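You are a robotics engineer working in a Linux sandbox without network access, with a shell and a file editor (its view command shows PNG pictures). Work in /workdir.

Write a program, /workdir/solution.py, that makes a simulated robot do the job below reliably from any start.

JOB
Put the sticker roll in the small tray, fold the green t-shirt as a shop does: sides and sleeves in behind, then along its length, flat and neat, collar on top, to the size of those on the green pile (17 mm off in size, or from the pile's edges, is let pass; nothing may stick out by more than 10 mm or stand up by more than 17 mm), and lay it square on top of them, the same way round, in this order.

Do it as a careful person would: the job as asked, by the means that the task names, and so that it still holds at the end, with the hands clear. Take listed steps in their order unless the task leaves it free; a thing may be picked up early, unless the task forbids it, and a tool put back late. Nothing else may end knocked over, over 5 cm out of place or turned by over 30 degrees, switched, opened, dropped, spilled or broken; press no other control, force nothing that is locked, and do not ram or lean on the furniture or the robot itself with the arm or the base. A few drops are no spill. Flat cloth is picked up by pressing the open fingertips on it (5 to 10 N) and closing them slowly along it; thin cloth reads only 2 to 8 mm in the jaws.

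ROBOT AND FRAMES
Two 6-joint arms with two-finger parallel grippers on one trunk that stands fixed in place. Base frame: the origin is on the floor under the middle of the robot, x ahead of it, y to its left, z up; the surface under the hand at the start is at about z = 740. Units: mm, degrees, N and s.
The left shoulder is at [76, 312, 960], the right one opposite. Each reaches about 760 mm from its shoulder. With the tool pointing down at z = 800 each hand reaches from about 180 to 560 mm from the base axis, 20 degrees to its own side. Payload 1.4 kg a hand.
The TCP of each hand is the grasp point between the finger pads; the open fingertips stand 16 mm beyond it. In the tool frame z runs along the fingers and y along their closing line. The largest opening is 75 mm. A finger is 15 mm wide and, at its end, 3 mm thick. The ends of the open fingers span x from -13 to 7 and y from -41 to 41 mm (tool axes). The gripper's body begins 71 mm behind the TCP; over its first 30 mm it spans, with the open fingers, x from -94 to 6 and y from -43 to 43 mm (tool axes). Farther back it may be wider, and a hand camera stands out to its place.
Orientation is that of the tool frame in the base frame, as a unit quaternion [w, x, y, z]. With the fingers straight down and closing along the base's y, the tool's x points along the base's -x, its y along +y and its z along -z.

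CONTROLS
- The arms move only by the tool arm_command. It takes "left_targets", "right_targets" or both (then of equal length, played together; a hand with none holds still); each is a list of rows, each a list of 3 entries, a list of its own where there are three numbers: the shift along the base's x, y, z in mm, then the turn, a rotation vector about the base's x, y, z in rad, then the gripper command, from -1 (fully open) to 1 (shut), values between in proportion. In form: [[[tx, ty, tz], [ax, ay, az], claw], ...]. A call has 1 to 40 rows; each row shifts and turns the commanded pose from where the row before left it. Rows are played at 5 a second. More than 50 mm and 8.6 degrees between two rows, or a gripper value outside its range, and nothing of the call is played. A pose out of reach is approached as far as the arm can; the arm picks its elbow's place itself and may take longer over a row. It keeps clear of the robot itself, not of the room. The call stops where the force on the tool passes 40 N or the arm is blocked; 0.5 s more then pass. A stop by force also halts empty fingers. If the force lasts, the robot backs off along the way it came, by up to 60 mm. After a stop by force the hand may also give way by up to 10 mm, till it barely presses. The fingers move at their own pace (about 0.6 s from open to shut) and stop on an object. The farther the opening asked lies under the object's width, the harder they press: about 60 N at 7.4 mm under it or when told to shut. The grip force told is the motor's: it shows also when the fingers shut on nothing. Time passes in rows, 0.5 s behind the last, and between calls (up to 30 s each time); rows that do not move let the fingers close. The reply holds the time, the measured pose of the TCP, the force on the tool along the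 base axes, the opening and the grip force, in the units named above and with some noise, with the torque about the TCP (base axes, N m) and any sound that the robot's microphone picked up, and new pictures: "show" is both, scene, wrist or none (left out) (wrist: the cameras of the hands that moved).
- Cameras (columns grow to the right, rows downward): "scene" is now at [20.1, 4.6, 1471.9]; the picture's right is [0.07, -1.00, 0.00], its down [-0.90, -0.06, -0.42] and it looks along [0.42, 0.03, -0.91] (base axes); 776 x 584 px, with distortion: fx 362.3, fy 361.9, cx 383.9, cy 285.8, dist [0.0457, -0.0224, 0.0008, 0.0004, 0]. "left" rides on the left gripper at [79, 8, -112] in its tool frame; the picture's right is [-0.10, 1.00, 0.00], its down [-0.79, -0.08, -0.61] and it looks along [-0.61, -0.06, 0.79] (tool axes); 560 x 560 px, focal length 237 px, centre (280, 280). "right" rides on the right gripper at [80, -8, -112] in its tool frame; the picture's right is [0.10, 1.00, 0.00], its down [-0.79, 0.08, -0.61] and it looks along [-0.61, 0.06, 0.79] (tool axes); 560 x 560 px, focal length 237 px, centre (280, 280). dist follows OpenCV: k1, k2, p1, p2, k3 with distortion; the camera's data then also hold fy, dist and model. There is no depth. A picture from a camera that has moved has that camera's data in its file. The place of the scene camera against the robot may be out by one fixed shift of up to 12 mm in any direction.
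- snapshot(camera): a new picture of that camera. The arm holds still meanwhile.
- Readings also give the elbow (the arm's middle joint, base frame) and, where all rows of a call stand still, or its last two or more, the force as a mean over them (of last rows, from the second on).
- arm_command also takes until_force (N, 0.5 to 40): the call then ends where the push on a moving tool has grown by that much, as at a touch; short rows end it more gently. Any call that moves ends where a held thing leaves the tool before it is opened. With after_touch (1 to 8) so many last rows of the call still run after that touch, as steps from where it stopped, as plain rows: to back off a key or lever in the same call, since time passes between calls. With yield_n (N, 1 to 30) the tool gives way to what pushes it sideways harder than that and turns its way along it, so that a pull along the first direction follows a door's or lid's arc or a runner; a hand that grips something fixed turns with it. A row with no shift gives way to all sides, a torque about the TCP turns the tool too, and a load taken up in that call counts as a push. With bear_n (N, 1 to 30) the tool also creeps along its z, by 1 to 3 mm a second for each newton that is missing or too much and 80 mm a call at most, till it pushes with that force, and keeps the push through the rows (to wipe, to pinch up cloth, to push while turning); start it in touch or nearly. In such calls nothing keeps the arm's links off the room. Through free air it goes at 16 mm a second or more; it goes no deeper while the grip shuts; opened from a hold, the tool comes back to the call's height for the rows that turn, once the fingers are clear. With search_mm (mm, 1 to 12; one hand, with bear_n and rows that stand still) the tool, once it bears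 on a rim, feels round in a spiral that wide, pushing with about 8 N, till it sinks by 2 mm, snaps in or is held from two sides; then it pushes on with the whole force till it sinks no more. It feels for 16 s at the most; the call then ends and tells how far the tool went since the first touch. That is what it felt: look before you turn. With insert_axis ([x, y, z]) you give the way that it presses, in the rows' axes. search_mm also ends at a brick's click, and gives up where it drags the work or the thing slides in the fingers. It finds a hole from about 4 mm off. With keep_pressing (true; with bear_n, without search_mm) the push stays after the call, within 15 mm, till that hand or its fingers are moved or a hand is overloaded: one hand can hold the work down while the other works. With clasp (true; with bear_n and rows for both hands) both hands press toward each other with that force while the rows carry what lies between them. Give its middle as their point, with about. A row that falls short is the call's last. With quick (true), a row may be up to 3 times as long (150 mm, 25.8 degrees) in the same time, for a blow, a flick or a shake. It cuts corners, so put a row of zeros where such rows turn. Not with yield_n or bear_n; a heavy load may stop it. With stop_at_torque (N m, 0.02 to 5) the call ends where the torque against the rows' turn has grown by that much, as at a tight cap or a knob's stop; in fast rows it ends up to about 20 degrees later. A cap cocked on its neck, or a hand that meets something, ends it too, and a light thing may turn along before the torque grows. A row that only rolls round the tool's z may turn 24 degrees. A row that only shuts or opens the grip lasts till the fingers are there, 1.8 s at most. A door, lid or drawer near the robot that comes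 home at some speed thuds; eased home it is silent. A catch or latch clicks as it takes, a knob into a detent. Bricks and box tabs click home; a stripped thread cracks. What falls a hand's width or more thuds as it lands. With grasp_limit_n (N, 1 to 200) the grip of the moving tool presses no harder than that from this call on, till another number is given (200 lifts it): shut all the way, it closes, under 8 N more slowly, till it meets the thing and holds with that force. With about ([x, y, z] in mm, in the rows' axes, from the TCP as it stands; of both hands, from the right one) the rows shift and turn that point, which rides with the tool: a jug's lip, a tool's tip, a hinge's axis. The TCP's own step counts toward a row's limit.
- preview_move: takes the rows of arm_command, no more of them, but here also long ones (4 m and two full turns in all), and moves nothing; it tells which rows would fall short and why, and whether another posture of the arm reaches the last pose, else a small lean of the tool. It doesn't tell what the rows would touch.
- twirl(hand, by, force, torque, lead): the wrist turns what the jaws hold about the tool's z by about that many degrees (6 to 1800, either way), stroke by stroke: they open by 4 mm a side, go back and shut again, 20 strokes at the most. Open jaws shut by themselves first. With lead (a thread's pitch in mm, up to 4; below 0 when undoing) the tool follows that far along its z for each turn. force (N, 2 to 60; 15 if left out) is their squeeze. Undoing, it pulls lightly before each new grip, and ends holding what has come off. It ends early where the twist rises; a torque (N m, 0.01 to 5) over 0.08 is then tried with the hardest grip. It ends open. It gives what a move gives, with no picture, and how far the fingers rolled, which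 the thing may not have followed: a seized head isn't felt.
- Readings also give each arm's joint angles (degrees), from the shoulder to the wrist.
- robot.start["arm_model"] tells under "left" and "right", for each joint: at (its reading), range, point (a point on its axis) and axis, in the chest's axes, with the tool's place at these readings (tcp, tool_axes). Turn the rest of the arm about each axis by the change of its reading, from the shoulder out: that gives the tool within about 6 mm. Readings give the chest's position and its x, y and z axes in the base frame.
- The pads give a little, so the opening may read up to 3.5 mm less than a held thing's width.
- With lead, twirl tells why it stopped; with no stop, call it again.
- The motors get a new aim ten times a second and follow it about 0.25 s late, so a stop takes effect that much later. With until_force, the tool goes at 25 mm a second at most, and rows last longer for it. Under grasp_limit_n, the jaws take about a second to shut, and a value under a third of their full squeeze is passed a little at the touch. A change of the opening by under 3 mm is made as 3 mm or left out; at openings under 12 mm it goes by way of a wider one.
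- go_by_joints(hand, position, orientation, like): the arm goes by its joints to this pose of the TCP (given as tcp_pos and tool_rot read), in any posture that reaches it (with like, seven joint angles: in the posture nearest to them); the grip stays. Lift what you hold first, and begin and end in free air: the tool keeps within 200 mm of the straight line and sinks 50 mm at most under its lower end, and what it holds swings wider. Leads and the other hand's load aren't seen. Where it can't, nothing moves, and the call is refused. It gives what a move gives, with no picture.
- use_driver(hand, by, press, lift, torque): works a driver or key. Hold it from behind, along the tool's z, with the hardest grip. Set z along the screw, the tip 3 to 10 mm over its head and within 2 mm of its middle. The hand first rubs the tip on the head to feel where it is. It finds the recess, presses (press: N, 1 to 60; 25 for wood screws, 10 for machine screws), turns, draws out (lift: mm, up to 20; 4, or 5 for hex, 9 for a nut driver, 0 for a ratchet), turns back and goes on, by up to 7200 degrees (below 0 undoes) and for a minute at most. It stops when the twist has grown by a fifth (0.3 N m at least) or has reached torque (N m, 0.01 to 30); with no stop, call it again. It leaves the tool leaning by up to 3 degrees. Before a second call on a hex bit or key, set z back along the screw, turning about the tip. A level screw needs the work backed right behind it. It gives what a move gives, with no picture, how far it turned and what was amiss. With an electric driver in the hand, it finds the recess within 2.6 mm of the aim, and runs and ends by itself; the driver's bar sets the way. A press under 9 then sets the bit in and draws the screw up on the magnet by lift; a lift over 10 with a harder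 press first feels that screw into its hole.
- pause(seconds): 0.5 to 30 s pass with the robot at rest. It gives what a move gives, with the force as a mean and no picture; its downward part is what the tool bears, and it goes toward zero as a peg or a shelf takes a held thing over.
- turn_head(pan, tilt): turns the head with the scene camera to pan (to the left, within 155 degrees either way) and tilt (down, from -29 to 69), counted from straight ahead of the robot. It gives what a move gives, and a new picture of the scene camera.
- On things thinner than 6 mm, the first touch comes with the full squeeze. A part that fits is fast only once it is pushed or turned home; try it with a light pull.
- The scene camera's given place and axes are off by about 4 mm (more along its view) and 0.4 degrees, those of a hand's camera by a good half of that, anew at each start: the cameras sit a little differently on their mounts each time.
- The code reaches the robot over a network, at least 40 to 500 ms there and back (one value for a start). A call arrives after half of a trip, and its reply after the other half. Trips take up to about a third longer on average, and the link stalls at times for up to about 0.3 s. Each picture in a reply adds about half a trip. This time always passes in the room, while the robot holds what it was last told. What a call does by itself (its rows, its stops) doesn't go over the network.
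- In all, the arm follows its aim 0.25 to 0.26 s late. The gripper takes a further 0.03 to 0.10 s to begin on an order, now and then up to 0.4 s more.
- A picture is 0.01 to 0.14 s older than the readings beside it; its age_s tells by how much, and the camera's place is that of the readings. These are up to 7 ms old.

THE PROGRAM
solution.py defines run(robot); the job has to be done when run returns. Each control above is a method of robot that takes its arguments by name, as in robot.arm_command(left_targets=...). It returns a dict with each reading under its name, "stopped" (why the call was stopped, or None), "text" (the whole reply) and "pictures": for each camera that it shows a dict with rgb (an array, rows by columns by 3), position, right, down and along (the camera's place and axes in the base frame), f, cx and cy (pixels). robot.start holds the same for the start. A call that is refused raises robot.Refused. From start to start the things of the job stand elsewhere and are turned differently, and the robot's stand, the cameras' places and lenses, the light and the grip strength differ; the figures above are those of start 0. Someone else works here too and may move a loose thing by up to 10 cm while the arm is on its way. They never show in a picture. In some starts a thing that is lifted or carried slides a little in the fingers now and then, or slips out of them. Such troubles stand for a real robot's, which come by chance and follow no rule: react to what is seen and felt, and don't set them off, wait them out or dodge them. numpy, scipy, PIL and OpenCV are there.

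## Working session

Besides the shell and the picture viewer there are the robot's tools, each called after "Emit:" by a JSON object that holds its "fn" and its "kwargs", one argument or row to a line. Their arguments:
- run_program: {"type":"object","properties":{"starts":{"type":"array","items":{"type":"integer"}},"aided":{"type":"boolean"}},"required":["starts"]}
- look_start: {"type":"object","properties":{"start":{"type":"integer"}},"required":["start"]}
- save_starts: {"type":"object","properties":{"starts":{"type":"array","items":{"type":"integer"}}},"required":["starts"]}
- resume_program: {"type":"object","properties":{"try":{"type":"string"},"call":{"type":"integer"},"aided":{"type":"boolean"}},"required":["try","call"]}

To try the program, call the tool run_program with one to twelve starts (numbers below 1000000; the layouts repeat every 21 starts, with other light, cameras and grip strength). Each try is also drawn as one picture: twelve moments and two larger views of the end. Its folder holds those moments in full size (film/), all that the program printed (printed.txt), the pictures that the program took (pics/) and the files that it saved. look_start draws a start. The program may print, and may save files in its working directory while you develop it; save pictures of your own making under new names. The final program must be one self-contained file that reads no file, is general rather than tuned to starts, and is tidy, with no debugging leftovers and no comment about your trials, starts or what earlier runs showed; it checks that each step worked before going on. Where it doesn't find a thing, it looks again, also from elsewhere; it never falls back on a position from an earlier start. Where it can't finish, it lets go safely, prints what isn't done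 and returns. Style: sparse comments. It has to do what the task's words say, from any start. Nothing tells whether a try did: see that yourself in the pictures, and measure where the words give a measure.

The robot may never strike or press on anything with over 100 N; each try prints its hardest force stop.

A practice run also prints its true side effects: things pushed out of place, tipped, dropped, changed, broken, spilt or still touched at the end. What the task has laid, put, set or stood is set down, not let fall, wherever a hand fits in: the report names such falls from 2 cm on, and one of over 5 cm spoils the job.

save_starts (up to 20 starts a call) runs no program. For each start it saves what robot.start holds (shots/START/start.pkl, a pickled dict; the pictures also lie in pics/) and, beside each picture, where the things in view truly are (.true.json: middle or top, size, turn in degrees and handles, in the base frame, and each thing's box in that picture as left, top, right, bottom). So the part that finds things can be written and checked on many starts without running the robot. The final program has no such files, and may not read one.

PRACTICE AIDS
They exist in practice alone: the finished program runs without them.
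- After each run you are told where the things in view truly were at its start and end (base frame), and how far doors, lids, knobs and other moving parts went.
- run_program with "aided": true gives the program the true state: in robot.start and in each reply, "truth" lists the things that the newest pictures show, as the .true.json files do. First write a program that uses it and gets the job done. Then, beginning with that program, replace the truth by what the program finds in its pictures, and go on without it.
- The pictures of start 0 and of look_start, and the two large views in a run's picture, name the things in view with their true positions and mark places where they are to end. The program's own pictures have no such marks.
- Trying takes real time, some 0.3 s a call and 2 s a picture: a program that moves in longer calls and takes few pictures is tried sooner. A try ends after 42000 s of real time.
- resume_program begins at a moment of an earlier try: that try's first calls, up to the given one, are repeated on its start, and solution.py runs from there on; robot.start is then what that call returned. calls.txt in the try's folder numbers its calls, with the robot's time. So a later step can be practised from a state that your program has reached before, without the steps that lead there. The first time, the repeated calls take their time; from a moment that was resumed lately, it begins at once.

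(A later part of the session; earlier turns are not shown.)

```bash
cd /workdir; cat solution.py | sed -n 1,520p
```

```text
"""Puts the sticker roll in the tray, folds the green t-shirt and lays it on the green pile. Units: mm, degrees, N."""
import math
import re

import cv2
import numpy as np
from scipy import ndimage as ndi
from scipy.optimize import least_squares
from scipy.spatial.transform import Rotation

SIDES = ('left', 'right')
UP = np.array([0.0, 0.0, 1.0])
TABLE = 740.0
CLOTH = TABLE + 3
TIP = 16.0
PILE_LENGTH, PILE_WIDTH, PILE_TOP = 229.0, 189.0, TABLE + 42
TOLERANCE = 17.0
SHOULDER = {'left': np.array([60.0, 300.0, 960.0]), 'right': np.array([60.0, -300.0, 960.0])}
FRICTION = np.radians([0.28, 0.62, 0.57, 0.45, 0.43, 0.37])


class Failed(Exception):
    pass


class Missed(Failed):
    """A step was broken off before it had changed anything, and can be begun anew."""


# ---------------------------------------------------------------- geometry

def vec(*a):
    return np.array(a, float)


def unit(v):
    return np.asarray(v, float) / np.linalg.norm(v)


def at(p, z):
    return vec(p[0], p[1], z)


def way(deg):
    return vec(np.cos(np.radians(deg)), np.sin(np.radians(deg)), 0)


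def heading(v):
    return float(np.degrees(np.arctan2(v[1], v[0])))


def wrap(deg, period=360.0):
    return (deg + period / 2) % period - period / 2


def spin(rotvec):
    return cv2.Rodrigues(np.asarray(rotvec, float))[0]


def tool(towards, pitch=0.0, roll=0.0):
    """Fingers down, camera side at heading `towards`. Pitch leans the wrist to the camera side,
    roll tips the hand about that heading."""
    x = way(towards)
    down = np.stack([x, np.cross(-UP, x), -UP], 1)
    return spin(x * np.radians(roll)) @ down @ spin([0, -np.radians(pitch), 0])


def turn_between(R, R0):
    return cv2.Rodrigues(R @ R0.T)[0].ravel()


def as_read(tip, R, error):
    return tip - error[:3], spin(-error[3:]) @ R


# Balls that stand for fingers, gripper, wrist, forearm and camera.
RADII = vec(20, 32, 40, 42, 38, 40, 41, 38, 55, 42, 42, 42, 42, 18)


def arm_shape(side, tip, R):
    """Room left to each limit of the arm, about in degrees, and the middles of its balls."""
    x, z = R[:, 0], R[:, 2]
    wrist = tip - 44 * x - (166.3 + TIP) * z
    w = wrist - SHOULDER[side]
    r = math.hypot(w[0], w[1])
    e, n = vec(w[0] / r, w[1] / r, 0), vec(-w[1] / r, w[0] / r, 0)
    pitch = math.atan2(z @ e, -z[2])
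    f, o = e * math.sin(pitch) - UP * math.cos(pitch), e * math.cos(pitch) + UP * math.sin(pitch)
    roll = math.atan2(o @ R[:, 1], -o @ x)
    r, h = r - 74 * math.sin(pitch) - 20, w[2] + 74 * math.cos(pitch)
    span = math.hypot(r, h)
    bend = math.acos(max(-1, min(1, (span ** 2 - 264.0 ** 2 - 252.2 ** 2) / (2 * 264.0 * 252.2))))
    shoulder = math.atan2(r, h) - math.atan2(252.2 * math.sin(bend), 264.0 + 252.2 * math.cos(bend))
    room = vec((514 - span) / 1.5, 158 - math.degrees(bend), 88 - abs(166.2 - math.degrees(pitch + shoulder + bend)),
               75 - abs(math.degrees(math.asin(z @ n))), 120 - abs(math.degrees(roll)), 85 - abs(heading(e)))
    knuckle, back = wrist - 74 * f, -(e * math.sin(shoulder + bend) + UP * math.cos(shoulder + bend))
    balls = [*(wrist + a * x + b * z for a, b in ((42, 165), (30, 122), (22, 82), (-22, 82), (0, 38), (0, 0))),
             wrist + 61 * o + 5 * f, wrist + 55 * o - 40 * f,
             *(knuckle + d * back for d in (0, 60, 120, 180, 240)),
             wrist + 123 * x + 54 * z]
    return room, np.array(balls)


def joint_motions(side, tip, R):
    """Shift and turn of the fingertips for one radian of each joint."""
    balls = arm_shape(side, tip, R)[1]
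    wrist, knuckle = balls[5], balls[8]
    e = unit(at(wrist - SHOULDER[side], 0))
    n = np.cross(UP, e)
    joints = [(UP, SHOULDER[side]), (n, SHOULDER[side] + 20 * e), (n, knuckle + 252.2 * unit(balls[9] - knuckle)),
              (n, knuckle), (np.cross(n, unit(wrist - knuckle)), wrist), (R[:, 2], wrist)]
    return np.array([np.r_[np.cross(axis, tip - p), axis] for axis, p in joints]).T


def give(side, tip, R, force):
    """Shift and turn by which the soft joints give way when the fingertips press down with this force."""
    J = joint_motions(side, tip, R)
    torque = J[2] * force / 1000
    return J @ (np.repeat([0.011, 0.06], 3) * np.sign(torque) * np.maximum(np.abs(torque) - 0.3, 0))


class Calibration:
    """Estimates, from the hand cameras' views, how the fingertips truly lie against their readings:
    an offset at each joint and camera mount, and a shift, turn and scale of the scene camera's map."""

    def __init__(self):
        arm = [1.5, 1.5, 1.5, 2, 2, 2] + [2] * 3 + [0.3] * 3
        self.normal = np.diag(1 / vec(*arm, *arm, 8, 8, 3, 0.4, 0.8, 0.3, 0.3) ** 2)
        self.evidence = np.zeros(31)
        self.state = np.zeros(31)

    def design(self, side, tip, R, mount):
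        A, i, lever = np.zeros((6, 31)), 12 * SIDES.index(side), tip - vec(420, -50, TABLE)
        A[:, i:i + 6] = np.radians(joint_motions(side, tip, R))
        if mount:
            A[:3, i + 6:i + 9], A[3:, i + 9:i + 12] = R, np.radians(R)
        A[:3, 24:27], A[:3, 28] = np.eye(3), lever / 100
        A[:, [27, 29, 30]] = np.radians([np.r_[np.cross(axis, lever), axis] for axis in (UP, way(0), way(90))]).T
        return A

    def error(self, side, tip, R, mount=False):
        return self.design(side, tip, R, mount) @ self.state

    def add(self, side, tip, R, M, y, mount=True):
        """Takes in equations M @ error = y of unit spread."""
        A = M @ self.design(side, tip, R, mount)
        slack = np.diag(np.repeat([1.5, np.radians(0.4)], 3) ** 2)
        weighted = A.T @ np.linalg.inv(np.eye(len(M)) + M @ slack @ M.T)
        self.normal += weighted @ A
        self.evidence += weighted @ y
        self.state = np.linalg.solve(self.normal, self.evidence)


def shortfalls(poses, errors, blocks, spare):
    """The room that the poses lack at the joints, the table, the blocks on it, the robot's deck and each other."""
    short, both = [], []
    for side, (tip, R) in poses.items():
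        room, c = arm_shape(side, *as_read(tip, R, errors[side]))
        deck = np.hypot(np.maximum(c[:, 0] - 168, 0), np.maximum(c[:, 2] - 862, 0)) - RADII
        above = (c[:, 2] + errors[side][2] - RADII - TABLE)[2:]
        short += [spare - room, spare - deck / 1.5, (10 + spare - above) / 2]
        true = tip + (c - tip + errors[side][:3]) @ spin(errors[side][3:]).T
        both.append([c, true])
        for top, u, length, width in blocks:
            d = true[2:] - top
            outside = np.maximum([np.abs(d @ u) - length / 2, np.abs(d @ np.cross(UP, u)) - width / 2, d[:, 2]], 0)
            short.append(spare + 2 - (np.linalg.norm(outside, axis=0) - RADII[2:]) / 1.5)
    if len(both) == 2:
        gaps = np.min([np.linalg.norm(a[:, None] - b, axis=2) for a, b in zip(*both)], 0) - RADII[:, None] - RADII
        short.append(spare + 2 - gaps[1:].ravel() / 1.5)
    return np.maximum(np.concatenate(short), 0)


def fit_hands(tips, wanted, errors, blocks, before=None, level=False, spare=8.0, firm=1.0):
    """Orientations near the wanted ones that the arms can take.
    With level, the two fingertips of a hand stay at one height; firm weighs the turns about the tool's axes."""
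    sides = list(tips)
    before = before or wanted

    def poses(x):
        return {s: (tips[s], spin(np.radians(x[3 * i:3 * i + 3])) @ before[s]) for i, s in enumerate(sides)}

    def cost(x):
        p = poses(x - 100)
        off = [firm * np.degrees(turn_between(p[s][1], wanted[s]) @ wanted[s]) for s in sides]
        tilt = [1000 * level * p[s][1][2, 1] for s in sides]
        return np.concatenate(off + [0.3 * (x - 100), 8 * shortfalls(p, errors, blocks, spare), tilt])

    return poses(least_squares(cost, np.full(3 * len(sides), 100.0), diff_step=1e-4, ftol=1e-3, max_nfev=30).x - 100)


def project(cam, P):
    d = np.asarray(P, np.float32) - np.float32(cam['position'])
    z = np.maximum(d @ np.float32(cam['along']), 1.0)
    x, y = d @ np.float32(cam['right']) / z, d @ np.float32(cam['down']) / z
    if cam.get('dist') is not None:
        k1, k2, p1, p2, k3 = map(float, cam['dist'])
        r = np.minimum(x * x + y * y, 2.5)
        s = 1 + r * (k1 + r * (k2 + r * k3))
        x, y = x * s + 2 * p1 * x * y + p2 * (r + 2 * x * x), y * s + p1 * (r + 2 * y * y) + 2 * p2 * x * y
    return np.stack([cam['f'] * x + cam['cx'], cam.get('fy', cam['f']) * y + cam['cy']], -1).astype(np.float32)


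def rays(cam, uv):
    uv = np.asarray(uv, float).reshape(-1, 1, 2)
    K = np.array([[cam['f'], 0, cam['cx']], [0, cam.get('fy', cam['f']), cam['cy']], [0, 0, 1]], float)
    dist = np.zeros(5) if cam.get('dist') is None else np.asarray(cam['dist'], float)
    xy = cv2.undistortPoints(uv, K, dist).reshape(-1, 2)
    return xy[:, :1] * cam['right'] + xy[:, 1:] * cam['down'] + cam['along']


def onto(origin, directions, z):
    return origin + directions * ((z - origin[2]) / np.minimum(directions[:, 2], -1e-3))[:, None]


# ---------------------------------------------------------------- seeing

GRID = vec(120, -760)
GRID_SHAPE = (760, 1420)


def top_view(cam, z, corner=GRID, shape=GRID_SHAPE):
    """The picture as it falls on the level plane at z, 1 mm a pixel; rows are x, columns y."""
    P = np.empty((*shape, 3), np.float32)
    P[..., 0] = corner[0] + np.arange(shape[0])[:, None]
    P[..., 1] = corner[1] + np.arange(shape[1])
    P[..., 2] = z
    uv = project(cam, P)
    return cv2.remap(np.ascontiguousarray(cam['rgb']), uv[..., 0], uv[..., 1], cv2.INTER_CUBIC)


def disc(r):
    return cv2.getStructuringElement(cv2.MORPH_ELLIPSE, (2 * r + 1, 2 * r + 1))


def grow(mask, r):
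    op = cv2.dilate if r > 0 else cv2.erode
    return op(mask.astype(np.uint8), disc(abs(r))).astype(bool)


def opened(mask, r):
    return grow(grow(mask, -r), r)


def filled(mask):
    out = np.zeros(mask.shape, np.uint8)
    cv2.drawContours(out, cv2.findContours(mask.astype(np.uint8), cv2.RETR_EXTERNAL, cv2.CHAIN_APPROX_NONE)[0], -1, 1, -1)
    return out.astype(bool)


def hull(mask):
    corners = cv2.convexHull(cv2.findNonZero(mask.astype(np.uint8)))
    return cv2.fillConvexPoly(np.zeros(mask.shape, np.uint8), corners, 1).astype(bool)


def blobs(mask, least):
    n, labels, stats, _ = cv2.connectedComponentsWithStats(mask.astype(np.uint8), connectivity=4)
    order = sorted(range(1, n), key=lambda i: -stats[i, cv2.CC_STAT_AREA])
    return [labels == i for i in order if stats[i, cv2.CC_STAT_AREA] >= least]


def largest(mask, least, name):
    found = blobs(mask, least)
    if not found:
        raise Failed(f'{name} does not show')
    return filled(found[0])


def points(mask):
    return np.argwhere(mask) + GRID


def outline(mask):
    return points(mask & ~grow(mask, -1))


class Colours:
    def __init__(self, rgb, blur=0.7):
        r, g, b = cv2.split(cv2.GaussianBlur(rgb.astype(np.float32), (0, 0), blur))
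        self.light = (r + g + b) / 3
        self.hue = (g - r) / (g + r + 20)
        self.green = (self.hue > 0.09) & (g > 1.04 * b)
        self.wood = (self.hue < -0.075) & (r > 1.25 * b) & (g < 0.84 * r)
        self.gold = (g - b) * ((g > 0.8 * r) & (r > 0.85 * g))
        self.blue = (b > 1.17 * r + 5) & (b > g)

    def cloth(self):
        """Green cloth, its edge taken half way between its colour and the table's."""
        core = opened(self.green, 2)
        if core.sum() < 200:
            return core
        around = grow(core, 12) & self.wood
        outside = np.median(self.hue[around]) if around.any() else -0.15
        return grow(core, 3) & (self.hue > (np.median(self.hue[core]) + outside) / 2) & (core | grow(self.wood, 6))


class Layout:
    """The green things on the table, from a picture of the scene camera."""

    def __init__(self, cam, z=CLOTH):
        self.cam = cam
        self.z = z
        self.rgb = top_view(cam, z)
        self.colours = Colours(self.rgb, 1.0)
        green = filled(self.colours.cloth())
        near_wood = grow(opened(self.colours.wood, 3), 8)
        self.parts = []
        for core in blobs(opened(green, 8), 12000):
            part = green & grow(core, 14)
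            if (near_wood & part & ~grow(part, -1)).sum() > 250:
                self.parts.append(part)

    def nearest(self, p):
        if not self.parts:
            raise Failed('no green cloth is in view')
        return min(self.parts, key=lambda m: np.linalg.norm(points(m)[::20].mean(0) - p[:2]))

    def table(self):
        """Distance field of the table's top."""
        top = grow(grow(self.colours.wood | self.colours.green, 5), -5)
        return distance_field(largest(opened(top, 10), 100000, 'the table'))

    def emblem(self, part):
        """Middle of the yellow spot on the chest, if it shows."""
        gold = self.colours.gold * grow(hull(part), -10) * ~grow(self.colours.wood, 3)
        smooth = cv2.GaussianBlur(gold, (0, 0), 7)
        if smooth.max() < 24:
            return None
        return points(grow(smooth > 0.9 * smooth.max(), 18) & (gold > 0.6 * smooth.max())).mean(0)


def vacated(cam, mask, z):
    """Whether bare table shows where this cloth was lying."""
    colours = Colours(top_view(cam, z))
    table = colours.wood & grow(mask, 60)
    bare = table & (colours.light > 0.6 * np.median(colours.light[table]))
    bare &= colours.hue < 0.7 * np.median(colours.hue[table])
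    return (opened(bare, 2) & grow(mask, -8)).sum() > 1200


def distance_field(mask):
    m = mask.astype(np.uint8)
    d = cv2.distanceTransform(1 - m, cv2.DIST_L2, 5) - cv2.distanceTransform(m, cv2.DIST_L2, 5)
    return cv2.GaussianBlur(d - 0.5 * np.sign(d), (0, 0), 1.5)


def sample(field, P):
    return ndi.map_coordinates(field, (P[:, :2] - GRID).T, output=float, order=1, mode='nearest')


def cloth_edge(cam):
    """Pixels where green cloth borders on the table."""
    c = Colours(cam['rgb'])
    cloth = c.cloth()
    edge = cloth & ~grow(cloth, -1) & grow(opened(c.wood, 2), 4)
    edge[:3], edge[-3:], edge[:, :3], edge[:, -3:] = False, False, False, False
    v, u = np.nonzero(edge)
    gv, gu = np.gradient(cv2.GaussianBlur(cloth.astype(np.float32), (0, 0), 1.5))
    n = np.stack([gu[v, u], gv[v, u]], 1)
    return np.stack([u, v], 1) - 0.5 * n / (np.linalg.norm(n, axis=1, keepdims=True) + 1e-9)


def moved(cam, pivot, x):
    R = spin(x[3:])
    axes = {k: R @ cam[k] for k in ('right', 'down', 'along')}
    return dict(cam, position=pivot + x[:3] + R @ (cam['position'] - pivot), **axes)


def fit_outline(cam, pivot, guess, field, z, thick):
    """The hand's error that lays its camera's cloth edges on the known outline, as equations M @ error = y."""
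    uv = cloth_edge(cam)
    if len(uv) <= 100:
        return None
    view = rays(cam, uv[::max(1, len(uv) // 900)])
    scale = np.repeat([10.0, np.radians(3)], 3)

    def ground(x):
        eye = moved(cam, pivot, x)['position']
        P = onto(eye, view @ spin(x[3:]).T, z)
        return P, P - eye

    x = np.array(guess, float)
    for gate in (28, 12, 5):
        P, sight = ground(x)
        far = np.linalg.norm(sight, axis=1)
        use = (np.abs(sample(field, P)) < gate * np.maximum(1, far / 300)) & (far < 480)
        if thick:
            # Seen across the cloth, a thick edge hides the table behind it.
            use &= sample(field, P + 4 * sight / -sight[:, 2:]) - sample(field, P) < 1.5
        if use.sum() < 80:
            return None
        weight = 1 / np.maximum(1, (far[use] / 220) ** 2)
        fit = least_squares(lambda y: np.r_[sample(field, ground((y - 10) * scale)[0][use]) * weight,
                                            0.5 * gate * (y - 10 - guess / scale)],
                            x / scale + 10, diff_step=1e-3, loss='cauchy', f_scale=gate / 4, max_nfev=20)
        x = (fit.x - 10) * scale
    misfit = np.median(np.abs(fit.fun[:-6]))
    if misfit > 1.5 or np.abs((x - guess) / scale).max() > 3.2:
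        return None
    M = np.linalg.qr(fit.jac[:-6] / scale, mode='r') / (20 if thick else 5)
    return M, M @ x


class Print:
    """The print on a shirt, as the scene camera sees it on the plane at z."""

    def __init__(self, cam, part, z):
        red = top_view(cam, z)[..., 0].astype(np.float32)
        inner = grow(part, -12)
        ink = inner & (red > np.median(red[inner]) + 50)
        if ink.sum() < 300:
            raise Failed('the print on a shirt does not show')
        near = grow(ink, 14) & inner
        cells = np.argwhere(near)
        (i0, j0), (i1, j1) = cells.min(0), cells.max(0) + 1
        self.patch = np.where(near, red, np.median(red[inner]))[i0:i1, j0:j1].astype(np.float32)
        self.corner = GRID + (i0, j0)
        self.middle = at(points(ink).mean(0), z)

    def offset(self, cam, reach):
        """How far from its known place the print appears in this picture, if it shows."""
        shape = np.add(self.patch.shape, 2 * reach)
        red = top_view(cam, self.middle[2], self.corner - reach, shape)[..., 0].astype(np.float32)
        score = cv2.matchTemplate(red, self.patch, cv2.TM_CCOEFF_NORMED)
        best = np.unravel_index(score.argmax(), score.shape)
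        if score.max() < 0.7:
            return None
        return at(np.subtract(ndi.center_of_mass(np.maximum(score - score.max() + 0.05, 0)), reach), 0)

    def fit(self, cam, pivot, guess, sigma):
        """The line of sight to the print, as equations M @ error = y."""
        cam = moved(cam, pivot, guess)
        offset = self.offset(cam, 35)
        if offset is None:
            return None
        sight = unit(self.middle - cam['position'])
        across = (np.eye(3) - np.outer(sight, sight)) / sigma
        M = across @ np.c_[np.eye(3), np.cross(np.eye(3), self.middle - pivot).T]
        return M, M @ guess - across @ offset


def fit_line(s, t):
    """t = a + b s, without heed to strays."""
    if len(s) < 20:
        raise Failed('an edge of the cloth does not show')
    keep = np.ones(len(s), bool)
    for _ in range(4):
        b, a = np.polyfit(s[keep], t[keep], 1)
        err = np.abs(t - a - b * s)
        keep = err < max(1.5, 2.5 * np.median(err))
    return a, b


class Shirt:
    """Frame on the lying shirt: s runs from the hem to the collar, t across, to the left of that."""

    def __init__(self, layout, part, along=None):
        self.mask, self.table = part, layout.table()
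        self.field, self.z = distance_field(part), layout.z
        self.print = Print(layout.cam, part, layout.z)
        edge = outline(part)
        self.spot = layout.emblem(part)
        if self.spot is None:
            raise Failed("the shirt's print does not show")
        middle = points(part)[::10].mean(0)
        angle = heading(self.spot - middle) if along is None else heading(along)
        # The hem and the sides of the lower body give the direction.
        lower = edge[(edge - middle) @ way(angle)[:2] < 20]
        tries = angle + np.arange(-25, 25, 0.5)
        angle = max(tries, key=lambda a: sum((np.bincount(((lower @ way(a + k)[:2] + 2000) / 3).astype(int)) ** 2).sum()
                                             for k in (0, 90)))
        for _ in range(2):
            self.u = way(angle)
            self.v = way(angle + 90)
            s, t = (edge - middle) @ self.u[:2], (edge - middle) @ self.v[:2]
            start, self.length = np.percentile(s, 2), s.max()
            body = (s > start + 15) & (s < start + 0.5 * (self.length - start))
            mid = (t[body].min() + t[body].max()) / 2
            lines = [fit_line(s[body & half], t[body & half]) for half in (t < mid, t > mid)]
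            angle += np.degrees(np.mean([b for _, b in lines]))
        hem = np.median(s[(s < start + 15) & (np.abs(t - mid) < 70)])
        centre = np.mean([a + b * hem for a, b in lines])
        self.origin = at(middle, 0) + self.u * hem + self.v * centre
        self.length -= hem
        self.s, self.t = s - hem, t - centre
        self.half = (lines[1][0] - lines[0][0] + (lines[1][1] - lines[0][1]) * (hem + 100)) / 2

    def point(self, s, t, z=CLOTH):
        return at(self.origin + self.u * s + self.v * t, z)

    def local(self, p):
        d = at(p, 0) - self.origin
        return d @ self.u, d @ self.v

    def edge_at(self, s, sign, reach=12):
        """t of the right (sign -1) or left (+1) edge at s."""
        t = self.t[np.abs(self.s - s) < reach] * sign
        return sign * np.median(t[t > t.max() - 12])

    def top_at(self, t):
        return self.s[np.abs(self.t - t) < 3].max()


class Stack:
    """The uppermost folded shirt of a pile: middle, direction of the collar, width and length."""

    def __init__(self, cam, near, z=PILE_TOP - 4):
        layout = Layout(cam, z)
        part = layout.nearest(near)
        self.whole = part
        light = layout.colours.light
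        bright = part & (light > 0.76 * np.median(light[part & layout.colours.green]))
        self.mask = largest(opened(bright, 5), 5000, 'the top of the pile')
        self.print = Print(cam, self.mask, z)
        self.spot = layout.emblem(self.mask)
        if self.spot is None:
            raise Failed('the print on the pile does not show')
        white = points(grow(self.mask, -8) & (layout.colours.hue < 0.06))
        white = white[np.abs(np.linalg.norm(white - self.spot, axis=1) - 67) < 43]
        if len(white) < 300:
```

```bash
cd /workdir; cat src/d_cloth.py
```

```text
# ---------------------------------------------------------------- the side folds

# Where the sides are pinched at hem and shoulder: the first from the shirt's middle, the second from the first fold.
FIRST_FOLD, SECOND_FOLD = (93, 95), (173, 188)
# The hands' way down with each side: inward of the fold line, height, roll.
FIRST_DOWN = (288, 255, 0), (250, 191, 6), (205, 138, 12), (130, 72, 25), (62, 28, 25), (15, 13, 25)
SECOND_DOWN = (148, 130, 15), (88, 80, 15), (38, 39, 15), (7, 13, 15)
PINCH_FORCE, PINCH_OPENING = 10.0, 40


def raised(poses, height):
    return {s: (p + height * UP, R) for s, (p, R) in poses.items()}


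def own_side(side, mm):
    return vec(0, mm * np.sign(SHOULDER[side][1]), 0)


def gather_up(arms, poses, opening, gather=np.zeros(3), press=True):
    """Sets the open fingertips down, closes them and lifts a little; the finger toward `gather` keeps its place."""
    sides = list(poses)
    arms.move(raised(poses, 12), level=True, opening=opening, step=20)
    dbg_pics(arms, TAG[0] + '_around', sides, 2)
    above = {s: arms.pose(s) for s in sides}
    bent = {s: give(s, *above[s], PINCH_FORCE + 1 if press else 3) for s in sides}
    arms.nudge({s: at(poses[s][0], TABLE) - above[s][0] for s in sides}, [opening] * 2)
    arms.nudge({s: -bent[s] for s in sides}, [opening] * 3)
    for s in sides * press:
        arms.touched(s, TABLE + 1.5)
    options = dict(bear_n=PINCH_FORCE, insert_axis=[0, 0, -1]) if press else {}
    arms.nudge({s: gather * (opening / 2 - 2) + 0.01 * UP for s in sides}, [*np.linspace(opening, 12, 8)[1:], 0], **options)
    dbg('CLOSED', [(arms.pose(s)[0] - poses[s][0] - gather * (opening / 2 - 2)).round().tolist() for s in sides])
    if arms.now['stopped']:
        bent = {s: 0 * bent[s] for s in sides}
    arms.nudge({s: bent[s] + np.r_[8 * gather + 22 * UP, 0, 0, 0] for s in sides}, [0] * 4)
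    dbg_pics(arms, TAG[0] + '_held', sides, 2)
    for s in sides * press:
        arms.recall(s)
    dbg('PINCH', TAG[0], [([s], arms.width(s)) for s in sides])


def pinch(arms, poses, shirt, opening, least, gather=np.zeros(3), looks=(50, 24)):
    """Takes the cloth with both hands, steering by their cameras; `least` is the thickness of front and back."""
    if np.linalg.norm(poses['left'][0] - poses['right'][0]) < 250:
        arms.travel({s: (p + own_side(s, 110) + 140 * UP, R) for s, (p, R) in poses.items()}, opening=opening)
    arms.travel(raised(poses, looks[0] + 25), opening=opening)
    for height in looks:
        arms.move(raised(poses, height), step=25, rest=1, level=True, show='both')
        if vacated(arms.now['pictures']['scene'], shirt.mask, shirt.z):
            raise Missed('the shirt has been moved')
        for s in SIDES:
            arms.locate(s, lambda *view: fit_outline(*view, shirt.field, shirt.z, shirt.z > CLOTH))
            if shirt.z > CLOTH:
                arms.locate(s, lambda *view: shirt.print.fit(*view, 2.5))
    for attempt in range(3):
        gather_up(arms, poses, opening, gather)
        poses = {s: (tip + 7 * gather, R) for s, (tip, R) in poses.items() if arms.width(s) < least}
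        if not poses or attempt == 2:
            break
        opening = min(opening + 8, 74)
        arms.fingers(list(poses), [opening])
    check_hold(arms, Missed)


def check_hold(arms, failure=Failed):
    for s in SIDES:
        if arms.width(s) < 1:
            raise failure(f'the {s} hand does not hold the cloth')


def fold_side(arms, shirt, sign, t_hem, t_top, goal=None):
    """Lifts the fold line till the side hangs free and lays it down with the side underneath.
    With a goal (the line's end at the hem, and its heading) the whole shirt is lifted and laid there."""
    hem, top = SIDES[::-sign]
    places = {hem: shirt.point(24, t_hem), top: shirt.point(shirt.top_at(t_top) - 17, t_top)}
    u = unit(places[top] - places[hem])
    out = np.cross(UP, u) * sign
    poses = arms.fit(places, {hem: tool(heading(-u), -12), top: tool(heading(-u), 15 if goal else 25)}, level=True, spare=12)
    dbg('fold', sign, {s: p.round() for s, p in places.items()}, dbg_lean(poses))
    pinch(arms, poses, shirt, PINCH_OPENING, 2.0 if goal else 2.7, -out)
    middle = (places[hem] + places[top]) / 2
    reach = np.linalg.norm(places[top] - middle) + 4
    shift, turn = (goal[0] + way(goal[1]) * (reach + 24) - middle, wrap(goal[1] - heading(u))) if goal else (np.zeros(3), 0)

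    def centre(inward, height, share=1.0):
        outward = spin(UP * np.radians(turn * share)) @ out
        return at(middle + shift * share - outward * (inward + PINCH_OPENING / 2 - 17), TABLE + height)

    def line(place, turned, roll=0.0):
        Q = spin(UP * np.radians(turn * turned))
        lean = spin(np.cross(UP, Q @ out) * np.radians(roll))
        return {hem: place - Q @ u * reach, top: place + Q @ u * reach}, {s: lean @ Q @ poses[s][1] for s in SIDES}

    if goal:
        a, b = centre(200, 345, 0), centre(295, 345)
        up = [line(centre(inward, height, 0), 0) for inward, height in ((70, 90), (115, 140), (160, 200))]
        arms.carry(up + [line(a + (b - a) * f, f) for f in (0, 0.25, 0.5, 0.75, 1)], step=32, rest=2)
    else:
        up = [line(centre(inward, height), 1) for inward, height in ((65, 75), (105, 120), (150, 167), (190, 175))]
        arms.carry(up, step=25, rest=3)
    dbg_pics(arms, TAG[0] + '_top', level=2)
    check_hold(arms)
    down = [line(centre(inward, height), 1, roll) for inward, height, roll in (FIRST_DOWN if goal else SECOND_DOWN)]
    arms.carry(down, step=20)
    dbg_flap(arms, centre(0, 0), unit(centre(100, 0) - centre(0, 0)), sign)
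    dbg_pics(arms, TAG[0] + '_down', SIDES, 2)
    arms.fingers(SIDES, [30] * 2)
    arms.move({s: (tip + 50 * unit(UP - R[:, 2]), R) for s in SIDES for tip, R in [arms.pose(s)]}, step=25)


def see_shirt(arms, along=None, z=CLOTH):
    def find(cam):
        layout = Layout(cam, z)
        return Shirt(layout, layout.nearest(vec(450, 50)), along)

    return arms.look(find)


def check_width(shirt, low, high):
    for s in (30, 120, 210):
        if not low < shirt.edge_at(s, 1) - shirt.edge_at(s, -1) < high or shirt.length < 390:
            raise Failed('a side of the shirt did not go under as it should')


def fold_first_side(arms):
    """Folds one side under and lays the shirt with its collar away from the robot; gives the shirt as it lay open."""
    TAG[0] = 'a'
    shirt = see_shirt(arms)
    hem = vec(232, -35, CLOTH)
    while hem[0] < 300 and sample(shirt.table, hem[None] + (11, 95, 0))[0] > -32:
        hem += (3, -4, 0)
    fold_side(arms, shirt, -1, -FIRST_FOLD[0], -FIRST_FOLD[1], (hem - 97 * way(98), 8))
    return shirt


def fold_second_side(arms):
    TAG[0] = 'b'
    shirt = see_shirt(arms, way(8))
    dbg_strip(arms, shirt, 'one')
    check_width(shirt, 205, 295)
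    fold_side(arms, shirt, 1, shirt.edge_at(40, -1) + SECOND_FOLD[0], shirt.edge_at(370, -1) + SECOND_FOLD[1])


# ---------------------------------------------------------------- the pile

# The last fold: its distance from the collar, the cloth within the jaws, half the hands' distance, their line's skew.
LAST_FOLD, TUFT, APART, SKEW = 230, 77, 46, 6.5
# The fingertips' ways against a side of the laid shirt: gap to the pile's side, height over its top.
PUSH = (26, -12), (-4, -12), (26, -12)
TUCK = (26, -12), (6, -10), (-4, 7), (-16, 8), (26, 8)


def see_pile(arms, near, z=PILE_TOP - 4):
    pile = arms.look(lambda cam: Stack(cam, near, z))
    keep_off(arms, pile)
    return pile


def push_pile(arms, pile, shift):
    """Slides the pile sideways with two fingertips at its lowest shirt."""
    across = pile.v * np.sign(shift @ pile.v)
    along = unit(shift)
    R = tool(heading(across), -14)
    touch = at(pile.middle - along * (PILE_WIDTH / 2 + 5) / (along @ across), TABLE + 8)
    start = touch - 28 * across
    del arms.blocks['pile']
    arms.travel({'right': (start + 140 * UP, R)}, opening=75, rest=1, show='both')
    if vacated(arms.now['pictures']['scene'], pile.mask, pile.middle[2]):
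        raise Missed('the pile has been moved')
    if pile.middle[2] < PILE_TOP:
        arms.locate('right', lambda *view: pile.print.fit(*view, 2.5))
    arms.trace('right', [start + 40 * UP, start], R, step=25, level=True)
    arms.trace('right', [touch, touch + shift / 2, touch + shift], R, step=12, level=True)
    dbg_pics(arms, 'push%d' % (across[1] > 0), ['right'])
    arms.trace('right', [start + shift, start + shift + 140 * UP], R, step=30)


def pile_shift(pile, strip):
    """The push that brings the pile within easy reach of the left hand and leaves it clear of the shirt."""
    along = way(heading(pile.v) + np.clip(wrap(heading(vec(400, -255, 0) - pile.middle) - heading(pile.v)), -16, 16))
    for far in range(0, 400, 5):
        middle = pile.middle + far * along
        corners = [middle + pile.v * PILE_WIDTH / 2 + pile.u * k * PILE_LENGTH / 2 for k in (-1, 1)]
        gap = min(-strip.half - strip.local(corner)[1] for corner in corners)
        if gap < 40 or np.linalg.norm((middle + 122 * pile.u + 48 * pile.v - SHOULDER['left'])[:2]) < 690:
            break
    return far * along


class Hold:
    """Both hands' hold on the strip, from its two sides, along the line of the last fold."""

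    def __init__(self, arms, strip):
        s = strip.length - LAST_FOLD
        edges = strip.edge_at(s, 1), strip.edge_at(s, -1)
        self.arms, self.v = arms, way(heading(strip.v) - SKEW)
        self.middle, self.half = strip.point(s, np.mean(edges), TABLE), (edges[0] - edges[1]) / 2
        self.outward = {'left': self.v, 'right': -self.v}
        self.taken = self.grips(APART, 3)

    def grips(self, apart, height):
        tips = {s: self.middle + self.outward[s] * apart + height * UP for s in SIDES}
        wanted = {s: tool(heading(self.outward[s]), lean) for s, lean in zip(SIDES, (44, 22))}
        return self.arms.fit(tips, wanted, level=True, firm=vec(5, 1, 5))

    def turn_to(self, pile):
        return wrap(heading(pile.v) - heading(self.v))

    def station(self, centre, turn=0.0, roll=0.0):
        Q = spin(UP * np.radians(turn)) @ spin(-self.v * np.radians(roll))
        return {s: centre + Q @ self.outward[s] * APART for s in SIDES}, {s: Q @ self.taken[s][1] for s in SIDES}

    def take(self, strip):
        """Pinches up a ridge, then twice grips it afresh at its foot, to catch all the layers and the sleeves."""
        arms, rim = self.arms, self.half - 26
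        pinch(arms, self.grips(rim, 3), strip, 60, 2.5, looks=(90, 45))
        TAG[0] = 'd'
        for apart, opening in ((rim, 72), (APART, 52)):
            arms.move(self.grips(apart, 34), step=15, rest=1, level=True)
            arms.fingers(SIDES, [opening])
            gather_up(arms, self.grips(APART, 3), opening, press=False)
            check_hold(arms)
        self.taken = {s: arms.pose(s) for s in SIDES}

    def release(self, pile):
        """Opens with the lower fingers kept off the pile, and draws them out sideways."""
        arms, away = self.arms, {'left': pile.v, 'right': -pile.v}
        arms.fingers(SIDES, [28] * 2)
        arms.nudge({s: 9 * y * np.sign(y[2]) + 6 * UP for s in SIDES for y in [arms.pose(s)[1][:, 1]]}, [46] * 2)
        dbg_packet(arms, pile, 'open')
        now = {s: arms.pose(s) for s in SIDES}
        arms.carry([({s: now[s][0] + out * away[s] + up * UP for s in SIDES}, {s: now[s][1] for s in SIDES})
                    for out, up in ((36, 2), (72, 4), (87, 70))], step=20)


def fold_end(pile):
    """Where the fingertips are when the shirt lies on the pile."""
    return at(pile.middle - pile.u * (111 - TUFT), PILE_TOP + 18)


def sight_pile(arms, hold, pile):
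    """Calibrates the empty hands on the pile's print, in the posture in which they will lay the shirt."""
    high, low = (hold.station(fold_end(pile) + height * UP, hold.turn_to(pile), roll)
                 for height, roll in ((110, 18), (45, 35)))
    arms.travel({s: (high[0][s] + own_side(s, 60) + 10 * UP, high[1][s]) for s in SIDES}, opening=70)
    for station in high, low:
        arms.carry([station], rest=1, show='both')
        if not vacated(arms.now['pictures']['scene'], pile.mask, pile.middle[2]):
            for s in SIDES:
                arms.locate(s, lambda *view: pile.print.fit(*view, 1.5))
    arms.carry([high])
    arms.move({s: (high[0][s] + own_side(s, 90) + 10 * UP, arms.pose(s)[1]) for s in SIDES})


def lay_on_pile(arms, hold, pile, shirt):
    """Lifts the strip by its middle and lays both halves on the pile, the collar's on top, again till it lies square."""
    hang = LAST_FOLD - TUFT - 4
    high = at(hold.middle, PILE_TOP + hang + 12)
    arms.carry([hold.station(p) for p in (hold.middle + 60 * UP, hold.middle + 140 * UP, high)], step=24, show='scene')
    dbg_truth(arms, 'hang')
    dbg_pics(arms, 'd_hang', ['scene'])
    check_hold(arms)
    if vacated(arms.now['pictures']['scene'], pile.mask, pile.middle[2]):
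        dbg('VACATED')
        pile = Stack(arms.now['pictures']['scene'], pile.middle)
        keep_off(arms, pile)
    far, turn = at(pile.middle + 124 * pile.u, high[2]), hold.turn_to(pile)
    across = [hold.station(high + (far - high) * f, turn * f, 32 * f) for f in (0.25, 0.5, 0.75, 1)]
    arms.carry(across, step=22, turn=6, rest=3)
    touch, swing, forward = far - 24 * UP, 0.0, 0.0

    def lay(f, higher=0.0):
        tips, wanted = hold.station(touch + (fold_end(pile) - touch) * f + forward * pile.u + higher * UP, turn, 32 + 13 * f)
        Q, pivot = spin(UP * swing), pile.middle - 130 * pile.u
        return {s: pivot + Q @ (p - pivot) for s, p in tips.items()}, {s: Q @ R for s, R in wanted.items()}

    for attempt, slack in enumerate((5, 7, 9, 100)):
        arms.carry([lay(f) for f in (0, 0.15, 0.3, 0.5, 0.7, 0.85, 1)], step=20, show='scene')
        dbg_packet(arms, pile, 'down')
        dbg_pics(arms, 'd_down%d' % attempt, ['scene'])
        cam = arms.now['pictures']['scene']
        right, left = shoulders_on(cam, pile)
        ahead, aside = collar_on(cam, pile, shirt) - PILE_LENGTH / 2 - 1, (right + left) / 2 + 3
        dbg('LAY', round(ahead), round(aside), 'W%d' % round(left - right))
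        if abs(aside) < max(slack, min((left - right - 170) / 2, 10)) and -slack < ahead < 20 + slack:
            break
        check_hold(arms)
        arms.carry([lay(f) for f in (0.85, 0.7, 0.5, 0.3, 0.15, 0)] + [lay(0, 30)], step=24)
        swing -= 0.8 * aside / 220
        forward += 6 - ahead
        arms.carry([lay(0, 30)], step=15, rest=2)
    if ahead > 3:
        forward -= ahead
        arms.carry([lay(1)], step=10)
    hold.release(pile)
    return pile


def see_strip(arms):
    strip = see_shirt(arms, way(8), CLOTH + 5)
    check_width(strip, 135, 225)
    return strip


def fetch_pile(arms, near):
    """Slides the pile to where both hands reach it; gives its new place and how far it went."""
    TAG[0] = 'p'
    strip, pile = see_strip(arms), see_pile(arms, near)
    shift = pile_shift(pile, strip)
    if np.linalg.norm(shift) <= 12:
        return pile.middle, np.zeros(3)
    push_pile(arms, pile, shift)
    place = see_pile(arms, pile.middle + shift).middle
    dbg('PUSH', shift.round(), (place - pile.middle).round())
    if np.linalg.norm(place - pile.middle - shift) > 60:
        raise Failed('the pile did not slide as it should')
    return place, place - pile.middle


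def fold_onto_pile(arms, near, shirt):
    TAG[0] = 'c'
    strip, pile = see_strip(arms), see_pile(arms, near)
    dbg_strip(arms, strip, 'strip')
    dbg('FRAME', *pile.middle[:2], heading(pile.u))
    hold = Hold(arms, strip)
    sight_pile(arms, hold, pile)
    hold.take(strip)
    return lay_on_pile(arms, hold, pile, shirt)


def pat_down(arms, pile, rows, places):
    R = tool(heading(-pile.v))
    spots = [at(pile.middle + s * pile.u + t * pile.v, PILE_TOP) for t in rows for s in places]
    arms.park(['left'])
    arms.travel({'right': (spots[0] + 110 * UP, R)}, opening=60)
    for spot in spots:
        arms.trace('right', [spot + 45 * UP, spot + 6 * UP], R, step=25, level=True)
        bent = give('right', *arms.pose('right'), 8)
        arms.nudge({'right': -bent}, [60] * 3)
        arms.nudge({'right': bent + np.r_[42 * UP, 0, 0, 0]}, [60] * 3)
    arms.trace('right', [spots[-1] + 110 * UP], R)


def square_up(arms, pile, stroke, places):
    """Pushes the shirt's sides flush with those of the pile."""
    for sign, deeper in ((-1, 5), (1, 0)):
        R = tool(heading(-sign * pile.v), 8)

        def beside(s, gap, height):
            return at(pile.middle + s * pile.u + sign * (PILE_WIDTH / 2 + 7 + gap - deeper) * pile.v, PILE_TOP + height)

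        arms.travel({'right': (beside(places[0], 42, 100), R)}, opening=24)
        arms.trace('right', [beside(places[0], 42, 25), beside(places[0], 42, -12)], R, step=25, level=True)
        for s in places:
            arms.trace('right', [beside(s, *point) for point in stroke], R, step=10, level=True)
        arms.trace('right', [beside(places[-1], 32, 100)], R, step=25)


def overhang(arms, pile):
    """How far the shirt reaches beyond the pile's edges: at the fold, the collar, the right and the left."""
    s, t = pile.local(outline(see_pile(arms, pile.middle, PILE_TOP + 12).mask))
    # The outline takes in some of the rounded edges that face the camera.
    rounding = vec(10, -6, 5, 0)
    return vec(-s.min(), s.max(), -t.min(), t.max()) - vec(PILE_LENGTH, PILE_LENGTH, PILE_WIDTH, PILE_WIDTH) / 2 - rounding


def neaten(arms, pile):
    """Flattens and squares the shirt; gives the most by which its size or an edge then differs from the pile's."""
    dbg_end(arms, 'e')
    arms.park()
    pat_down(arms, pile, (70, -70), (-65, -35, 45))
    dbg_end(arms, 'f')
    for stroke, pushes, pats in (PUSH, (-85, 26, 70), (-65, 45)), (TUCK, (26, 70), (45,)):
        square_up(arms, pile, stroke, pushes)
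        pat_down(arms, pile, (25, -25), pats)
        dbg_end(arms, 's')
        beyond = overhang(arms, pile)
        dbg('SQUARE', beyond.round())
        if beyond[2:].sum() < TOLERANCE - 2:
            break
    return np.abs(np.r_[beyond, beyond[::2] + beyond[1::2]]).max()


def push_back(arms, near, home):
    """Slides the pile, with the shirt on it, back to where it stood."""
    for attempt in range(4):
        pile = see_pile(arms, near, PILE_TOP + 12)
        s, t = pile.local(home)
        dbg('BACK', round(s), round(t), round(heading(pile.u)), round(pile.width), round(pile.length))
        if abs(t) < 18 or attempt == 3:
            break
        shift = t * pile.v + np.clip(s, -abs(t) / 2, abs(t) / 2) * pile.u
        push_pile(arms, pile, shift)
        near = pile.middle + shift
        TAG[0] = 'g'
    if np.hypot(s, t) > 45:
        raise Failed('the pile is not back in its place')
```

```bash
cd /workdir; cat src/e_run.py; cat ev2.py; cat /tmp/ends.py; ls runs | tail -20
```

```text
# ---------------------------------------------------------------- the job

def persist(step, arms, *args):
    for _ in range(3):
        try:
            return step(arms, *args)
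        except Missed as e:
            print(f'Trying again: {e}.')
            arms.set_down()
    return step(arms, *args)


def check_roll(arms, tray):
    def find(cam):
        seen = find_tray(cam, tray)
        if not in_tray(find_roll(cam, tray), tray if seen is None else seen):
            raise Failed('the roll does not show in the tray')

    arms.look(find)


def run(robot):
    dbg_setup(robot)
    arms = Arms(robot)
    to_do = ['putting the roll in the tray', 'folding the sides in', 'folding the shirt onto the pile', 'smoothing it',
             'leaving the pile in its place', 'the last check']
    try:
        scene = stow_roll(arms)
        to_do.pop(0)
        shirt = persist(fold_first_side, arms)
        persist(fold_second_side, arms)
        to_do.pop(0)
        near, pushed = persist(fetch_pile, arms, scene.pile.middle)
        pile = persist(fold_onto_pile, arms, near, shirt)
        to_do.pop(0)
        off = neaten(arms, pile)
        to_do.pop(0)
        persist(push_back, arms, pile.middle, pile.middle - pushed)
        dbg_end(arms, 'h')
        to_do.pop(0)
        check_roll(arms, scene.tray)
        if off <= TOLERANCE:
            print('Done.')
        else:
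            print(f'Not done in full: the shirt lies on the pile, but seems {off:.0f} mm off its size or edges.')
    except Exception as e:
        print(f'Stopped: {e}. Not done: {", ".join(to_do)}.')
        try:
            arms.set_down()
        except (Failed, robot.Refused) as trouble:
            print(f'Could not draw the hands back: {trouble}.')
# ev2.py NNN start:x0,y0,x,y,yaw ...  edges beyond the true pile's, camera offset taken from the pile at the start
import sys,glob,re
from vis import *
G={}; exec(open('src/a_geo.py').read()+open('src/b_see.py').read()+'\ndef dbg(*a): pass',G)
for a in sys.argv[2:]:
    k,x0,y0,x,y,h=map(int,re.split('[:,]',a)); h+=90
    F=sorted(glob.glob('runs/%s_start%d/pics/*_scene.png'%(sys.argv[1],k)))
    off=G['Stack'](load(F[2]),np.array([x0,y0,0.])).middle[:2]-(x0,y0)
    mid=np.array([x,y])+off; u,v=G['way'](h),G['way'](h+90)
    o=G['outline'](G['Stack'](load(F[-1]),mid,794).mask)-mid; s,t=o@u[:2],o@v[:2]
    b=np.array([-s.min()-114.5,s.max()-114.5,-t.min()-94.5,t.max()-94.5])-(10.7,-6.3,5.4,0)
    print(k,'cam',off.round(),'fold,collar,right,left',b.round(),'dL %d dW %d'%(round(b[:2].sum()),round(b[2:].sum())))
exec(open('/tmp/base.py').read())
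ims=[]
for d in sorted(glob.glob('/workdir/runs/%s_start*'%sys.argv[1]),key=lambda d:int(d.split('start')[1])):
    F=sorted(glob.glob(d+'/pics/*scene.png'))
    if len(F)<15: continue
    p0=Scene(load(F[2])).pile; c=load(F[-1])
    try: m=Stack(c,p0.middle,794).middle
    except Exception: m=at(p0.middle,794)
    v=top_view(c,794,m[:2]-(160,150),(450,300))[::-1,::-1,::-1]
    v=cv2.resize(v,None,fx=1.1,fy=1.1,interpolation=cv2.INTER_CUBIC); cv2.putText(v,d.split('start')[1],(5,25),0,0.8,(255,255,255),2); ims.append(v)
while len(ims)%6: ims.append(0*ims[0])
cv2.imwrite('/tmp/a.png',np.vstack([np.hstack(ims[i:i+6]) for i in range(0,len(ims),6)]))
053_start111
053_start112
053_start114
053_start119
053_start75
053_start94
053_start98
053_start99
054_start127
054_start128
054_start129
054_start130
054_start131
054_start132
054_start133
054_start134
054_start135
054_start136
054_start137
054_start138
```

```bash
cd /workdir; ls runs/054_start137 runs/054_start137/film; for d in runs/054_start*; do echo $d; cat $d/printed.txt; done; cmp solution.py /tmp/solution_v12.py && echo same; diff -r src src_v12 && echo srcsame
```

```text
runs/054_start137:
calls.txt
film
film.png
pics
printed.txt
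solution.py

runs/054_start137/film:
00_0s.png
01_26s.png
02_49s.png
03_73s.png
04_102s.png
05_130s.png
06_142s.png
07_182s.png
08_245s.png
09_311s.png
10_315s.png
11_328s.png
runs/054_start127
Done.
runs/054_start128
Trying again: the roll slipped out of the fingers.
Done.
runs/054_start129
Done.
runs/054_start130
Done.
runs/054_start131
Done.
runs/054_start132
Done.
runs/054_start133
Done.
runs/054_start134
Done.
runs/054_start135
Done.
runs/054_start136
Done.
runs/054_start137
Done.
runs/054_start138
Not done in full: the shirt lies on the pile, but seems 18 mm off its size or edges.
same
srcsame
```

```bash
cd /workdir; sed -n '/^class Stack/,$p' src/b_see.py
```

```text
class Stack:
    """The uppermost folded shirt of a pile: middle, direction of the collar, width and length."""

    def __init__(self, cam, near, z=PILE_TOP - 4):
        layout = Layout(cam, z)
        part = layout.nearest(near)
        self.whole = part
        light = layout.colours.light
        bright = part & (light > 0.76 * np.median(light[part & layout.colours.green]))
        self.mask = largest(opened(bright, 5), 5000, 'the top of the pile')
        self.print = Print(cam, self.mask, z)
        self.spot = layout.emblem(self.mask)
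        if self.spot is None:
            raise Failed('the print on the pile does not show')
        white = points(grow(self.mask, -8) & (layout.colours.hue < 0.06))
        white = white[np.abs(np.linalg.norm(white - self.spot, axis=1) - 67) < 43]
        if len(white) < 300:
            raise Failed('the lettering on the pile does not show')
        edge = outline(self.mask)
        angle = heading(self.spot - white.mean(0))
        angle = max(angle + np.arange(-25, 25, 0.5), key=lambda a: sum(
            (np.bincount(((edge @ way(a + k)[:2] + 2000) / 5).astype(int)) ** 2).sum() for k in (0, 90)))
        middle = edge.mean(0)
        for _ in range(2):
            self.u, self.v = way(angle), way(angle + 90)
            s, t = (edge - middle) @ self.u[:2], (edge - middle) @ self.v[:2]
            body = (s > s.min() + 25) & (s < s.max() - 50)
            sides = [fit_line(s[body & half], t[body & half]) for half in (t < 0, t > 0)]
            foot = (s < s.min() + 25) & (np.abs(t) < 65)
            fold = fit_line(t[foot], s[foot])
            angle += np.degrees(sides[0][1] + sides[1][1] - fold[1]) / 3
        self.width = sides[1][0] - sides[0][0]
        self.length = s.max() - fold[0]
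        if abs(self.width - PILE_WIDTH) > 50 or abs(self.length - PILE_LENGTH) > 50:
            raise Failed('the outline of the pile does not show')
        self.middle = at(middle, z) + self.u * ((s.max() + fold[0]) / 2 + 4) + self.v * ((sides[0][0] + sides[1][0]) / 2 + 2)

    def local(self, p):
        d = p[..., :2] - self.middle[:2]
        return d @ self.u[:2], d @ self.v[:2]


def skyline(s, t):
    """The farthest s for each millimetre of t from -150 to 150."""
    line = np.full(301, -200.0)
    np.maximum.at(line, np.clip(np.round(t).astype(int), -150, 150) + 150, s)
    return line


def collar_on(cam, pile, shirt):
    """How far from the pile's middle the collar of the shirt on it ends."""
    chest = Layout(cam, pile.middle[2] + 24)
    spot = chest.emblem(chest.nearest(pile.middle))
    if spot is None:
        raise Failed("the shirt's print does not show on the pile")
    spot = pile.local(spot)
    end = spot[0] + shirt.length - shirt.local(shirt.spot)[0]
    layout = Layout(cam, pile.middle[2] + 8)
    seen = skyline(*pile.local(points(layout.nearest(pile.middle))))
    sights = np.insert(points(pile.whole), 2, pile.middle[2], 1) - cam['position']
    under = skyline(*pile.local(onto(cam['position'], sights, layout.z)))
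    d = points(shirt.mask) - shirt.origin[:2]
    own = skyline(d @ shirt.u[:2] - shirt.length, d @ shirt.v[:2])[80:221]

    def misfit(place):
        s, t = place
        span = slice(80 + t, 221 + t)
        apart = np.abs(np.maximum(own + s - np.arange(-70, 71) * t / 200, under[span]) - seen[span])
        return np.minimum(apart, 10).mean() + ((s - end) / 25) ** 2 + ((t - 1.4 * spot[1]) / 30) ** 2

    s, t = min(((end + s, t) for s in range(-20, 21, 2) for t in range(-70, 71, 2)), key=misfit)
    return (end - 8 + s) / 2


def shoulders_on(cam, pile):
    """Right and left edge of the uppermost layer near the collar, in the pile's frame."""
    s, t = np.mgrid[20:100, -150:151]
    uv = project(cam, at(pile.middle, PILE_TOP + 15) + s[..., None] * pile.u + t[..., None] * pile.v)
    colours = Colours(cv2.remap(np.ascontiguousarray(cam['rgb']), uv[..., 0], uv[..., 1], cv2.INTER_CUBIC), 1.0)
    cloth = colours.cloth()[25:60]
    if cloth.mean() < 0.3:
        raise Failed('the shirt does not show on the pile')
    # The camera sees the left edge from its side, where it lies in shade.
    lit = cloth & (colours.light[25:60] > 0.8 * np.median(colours.light[colours.green]))
    return np.percentile(-49 - np.argmin(cloth[:, 100::-1], 1), 10), np.percentile(55 + np.argmin(lit[:, 200:], 1), 60)
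```

```bash
cd /workdir; sed -i 's/^LAST_FOLD, TUFT, APART, SKEW = 230,/LAST_FOLD, TUFT, APART, SKEW = 235,/; s/pile.u \* (111 - TUFT)/pile.u * (116 - TUFT)/' src/d_cloth.py; diff -r src src_v12; python3 final.py; diff solution.py /tmp/solution_v12.py; cp solution.py /tmp/solution_v13.py; cp -r src src_v13
```

```text
diff -r src/d_cloth.py src_v12/d_cloth.py
149c149
< LAST_FOLD, TUFT, APART, SKEW = 235, 77, 46, 6.5
---
> LAST_FOLD, TUFT, APART, SKEW = 230, 77, 46, 6.5
240c240
<     return at(pile.middle - pile.u * (116 - TUFT), PILE_TOP + 18)
---
>     return at(pile.middle - pile.u * (111 - TUFT), PILE_TOP + 18)
1397 lines, longest 130
1116c1116
< LAST_FOLD, TUFT, APART, SKEW = 235, 77, 46, 6.5
---
> LAST_FOLD, TUFT, APART, SKEW = 230, 77, 46, 6.5
1204c1204
<     return at(pile.middle - pile.u * (116 - TUFT), PILE_TOP + 18)
---
>     return at(pile.middle - pile.u * (111 - TUFT), PILE_TOP + 18)
```

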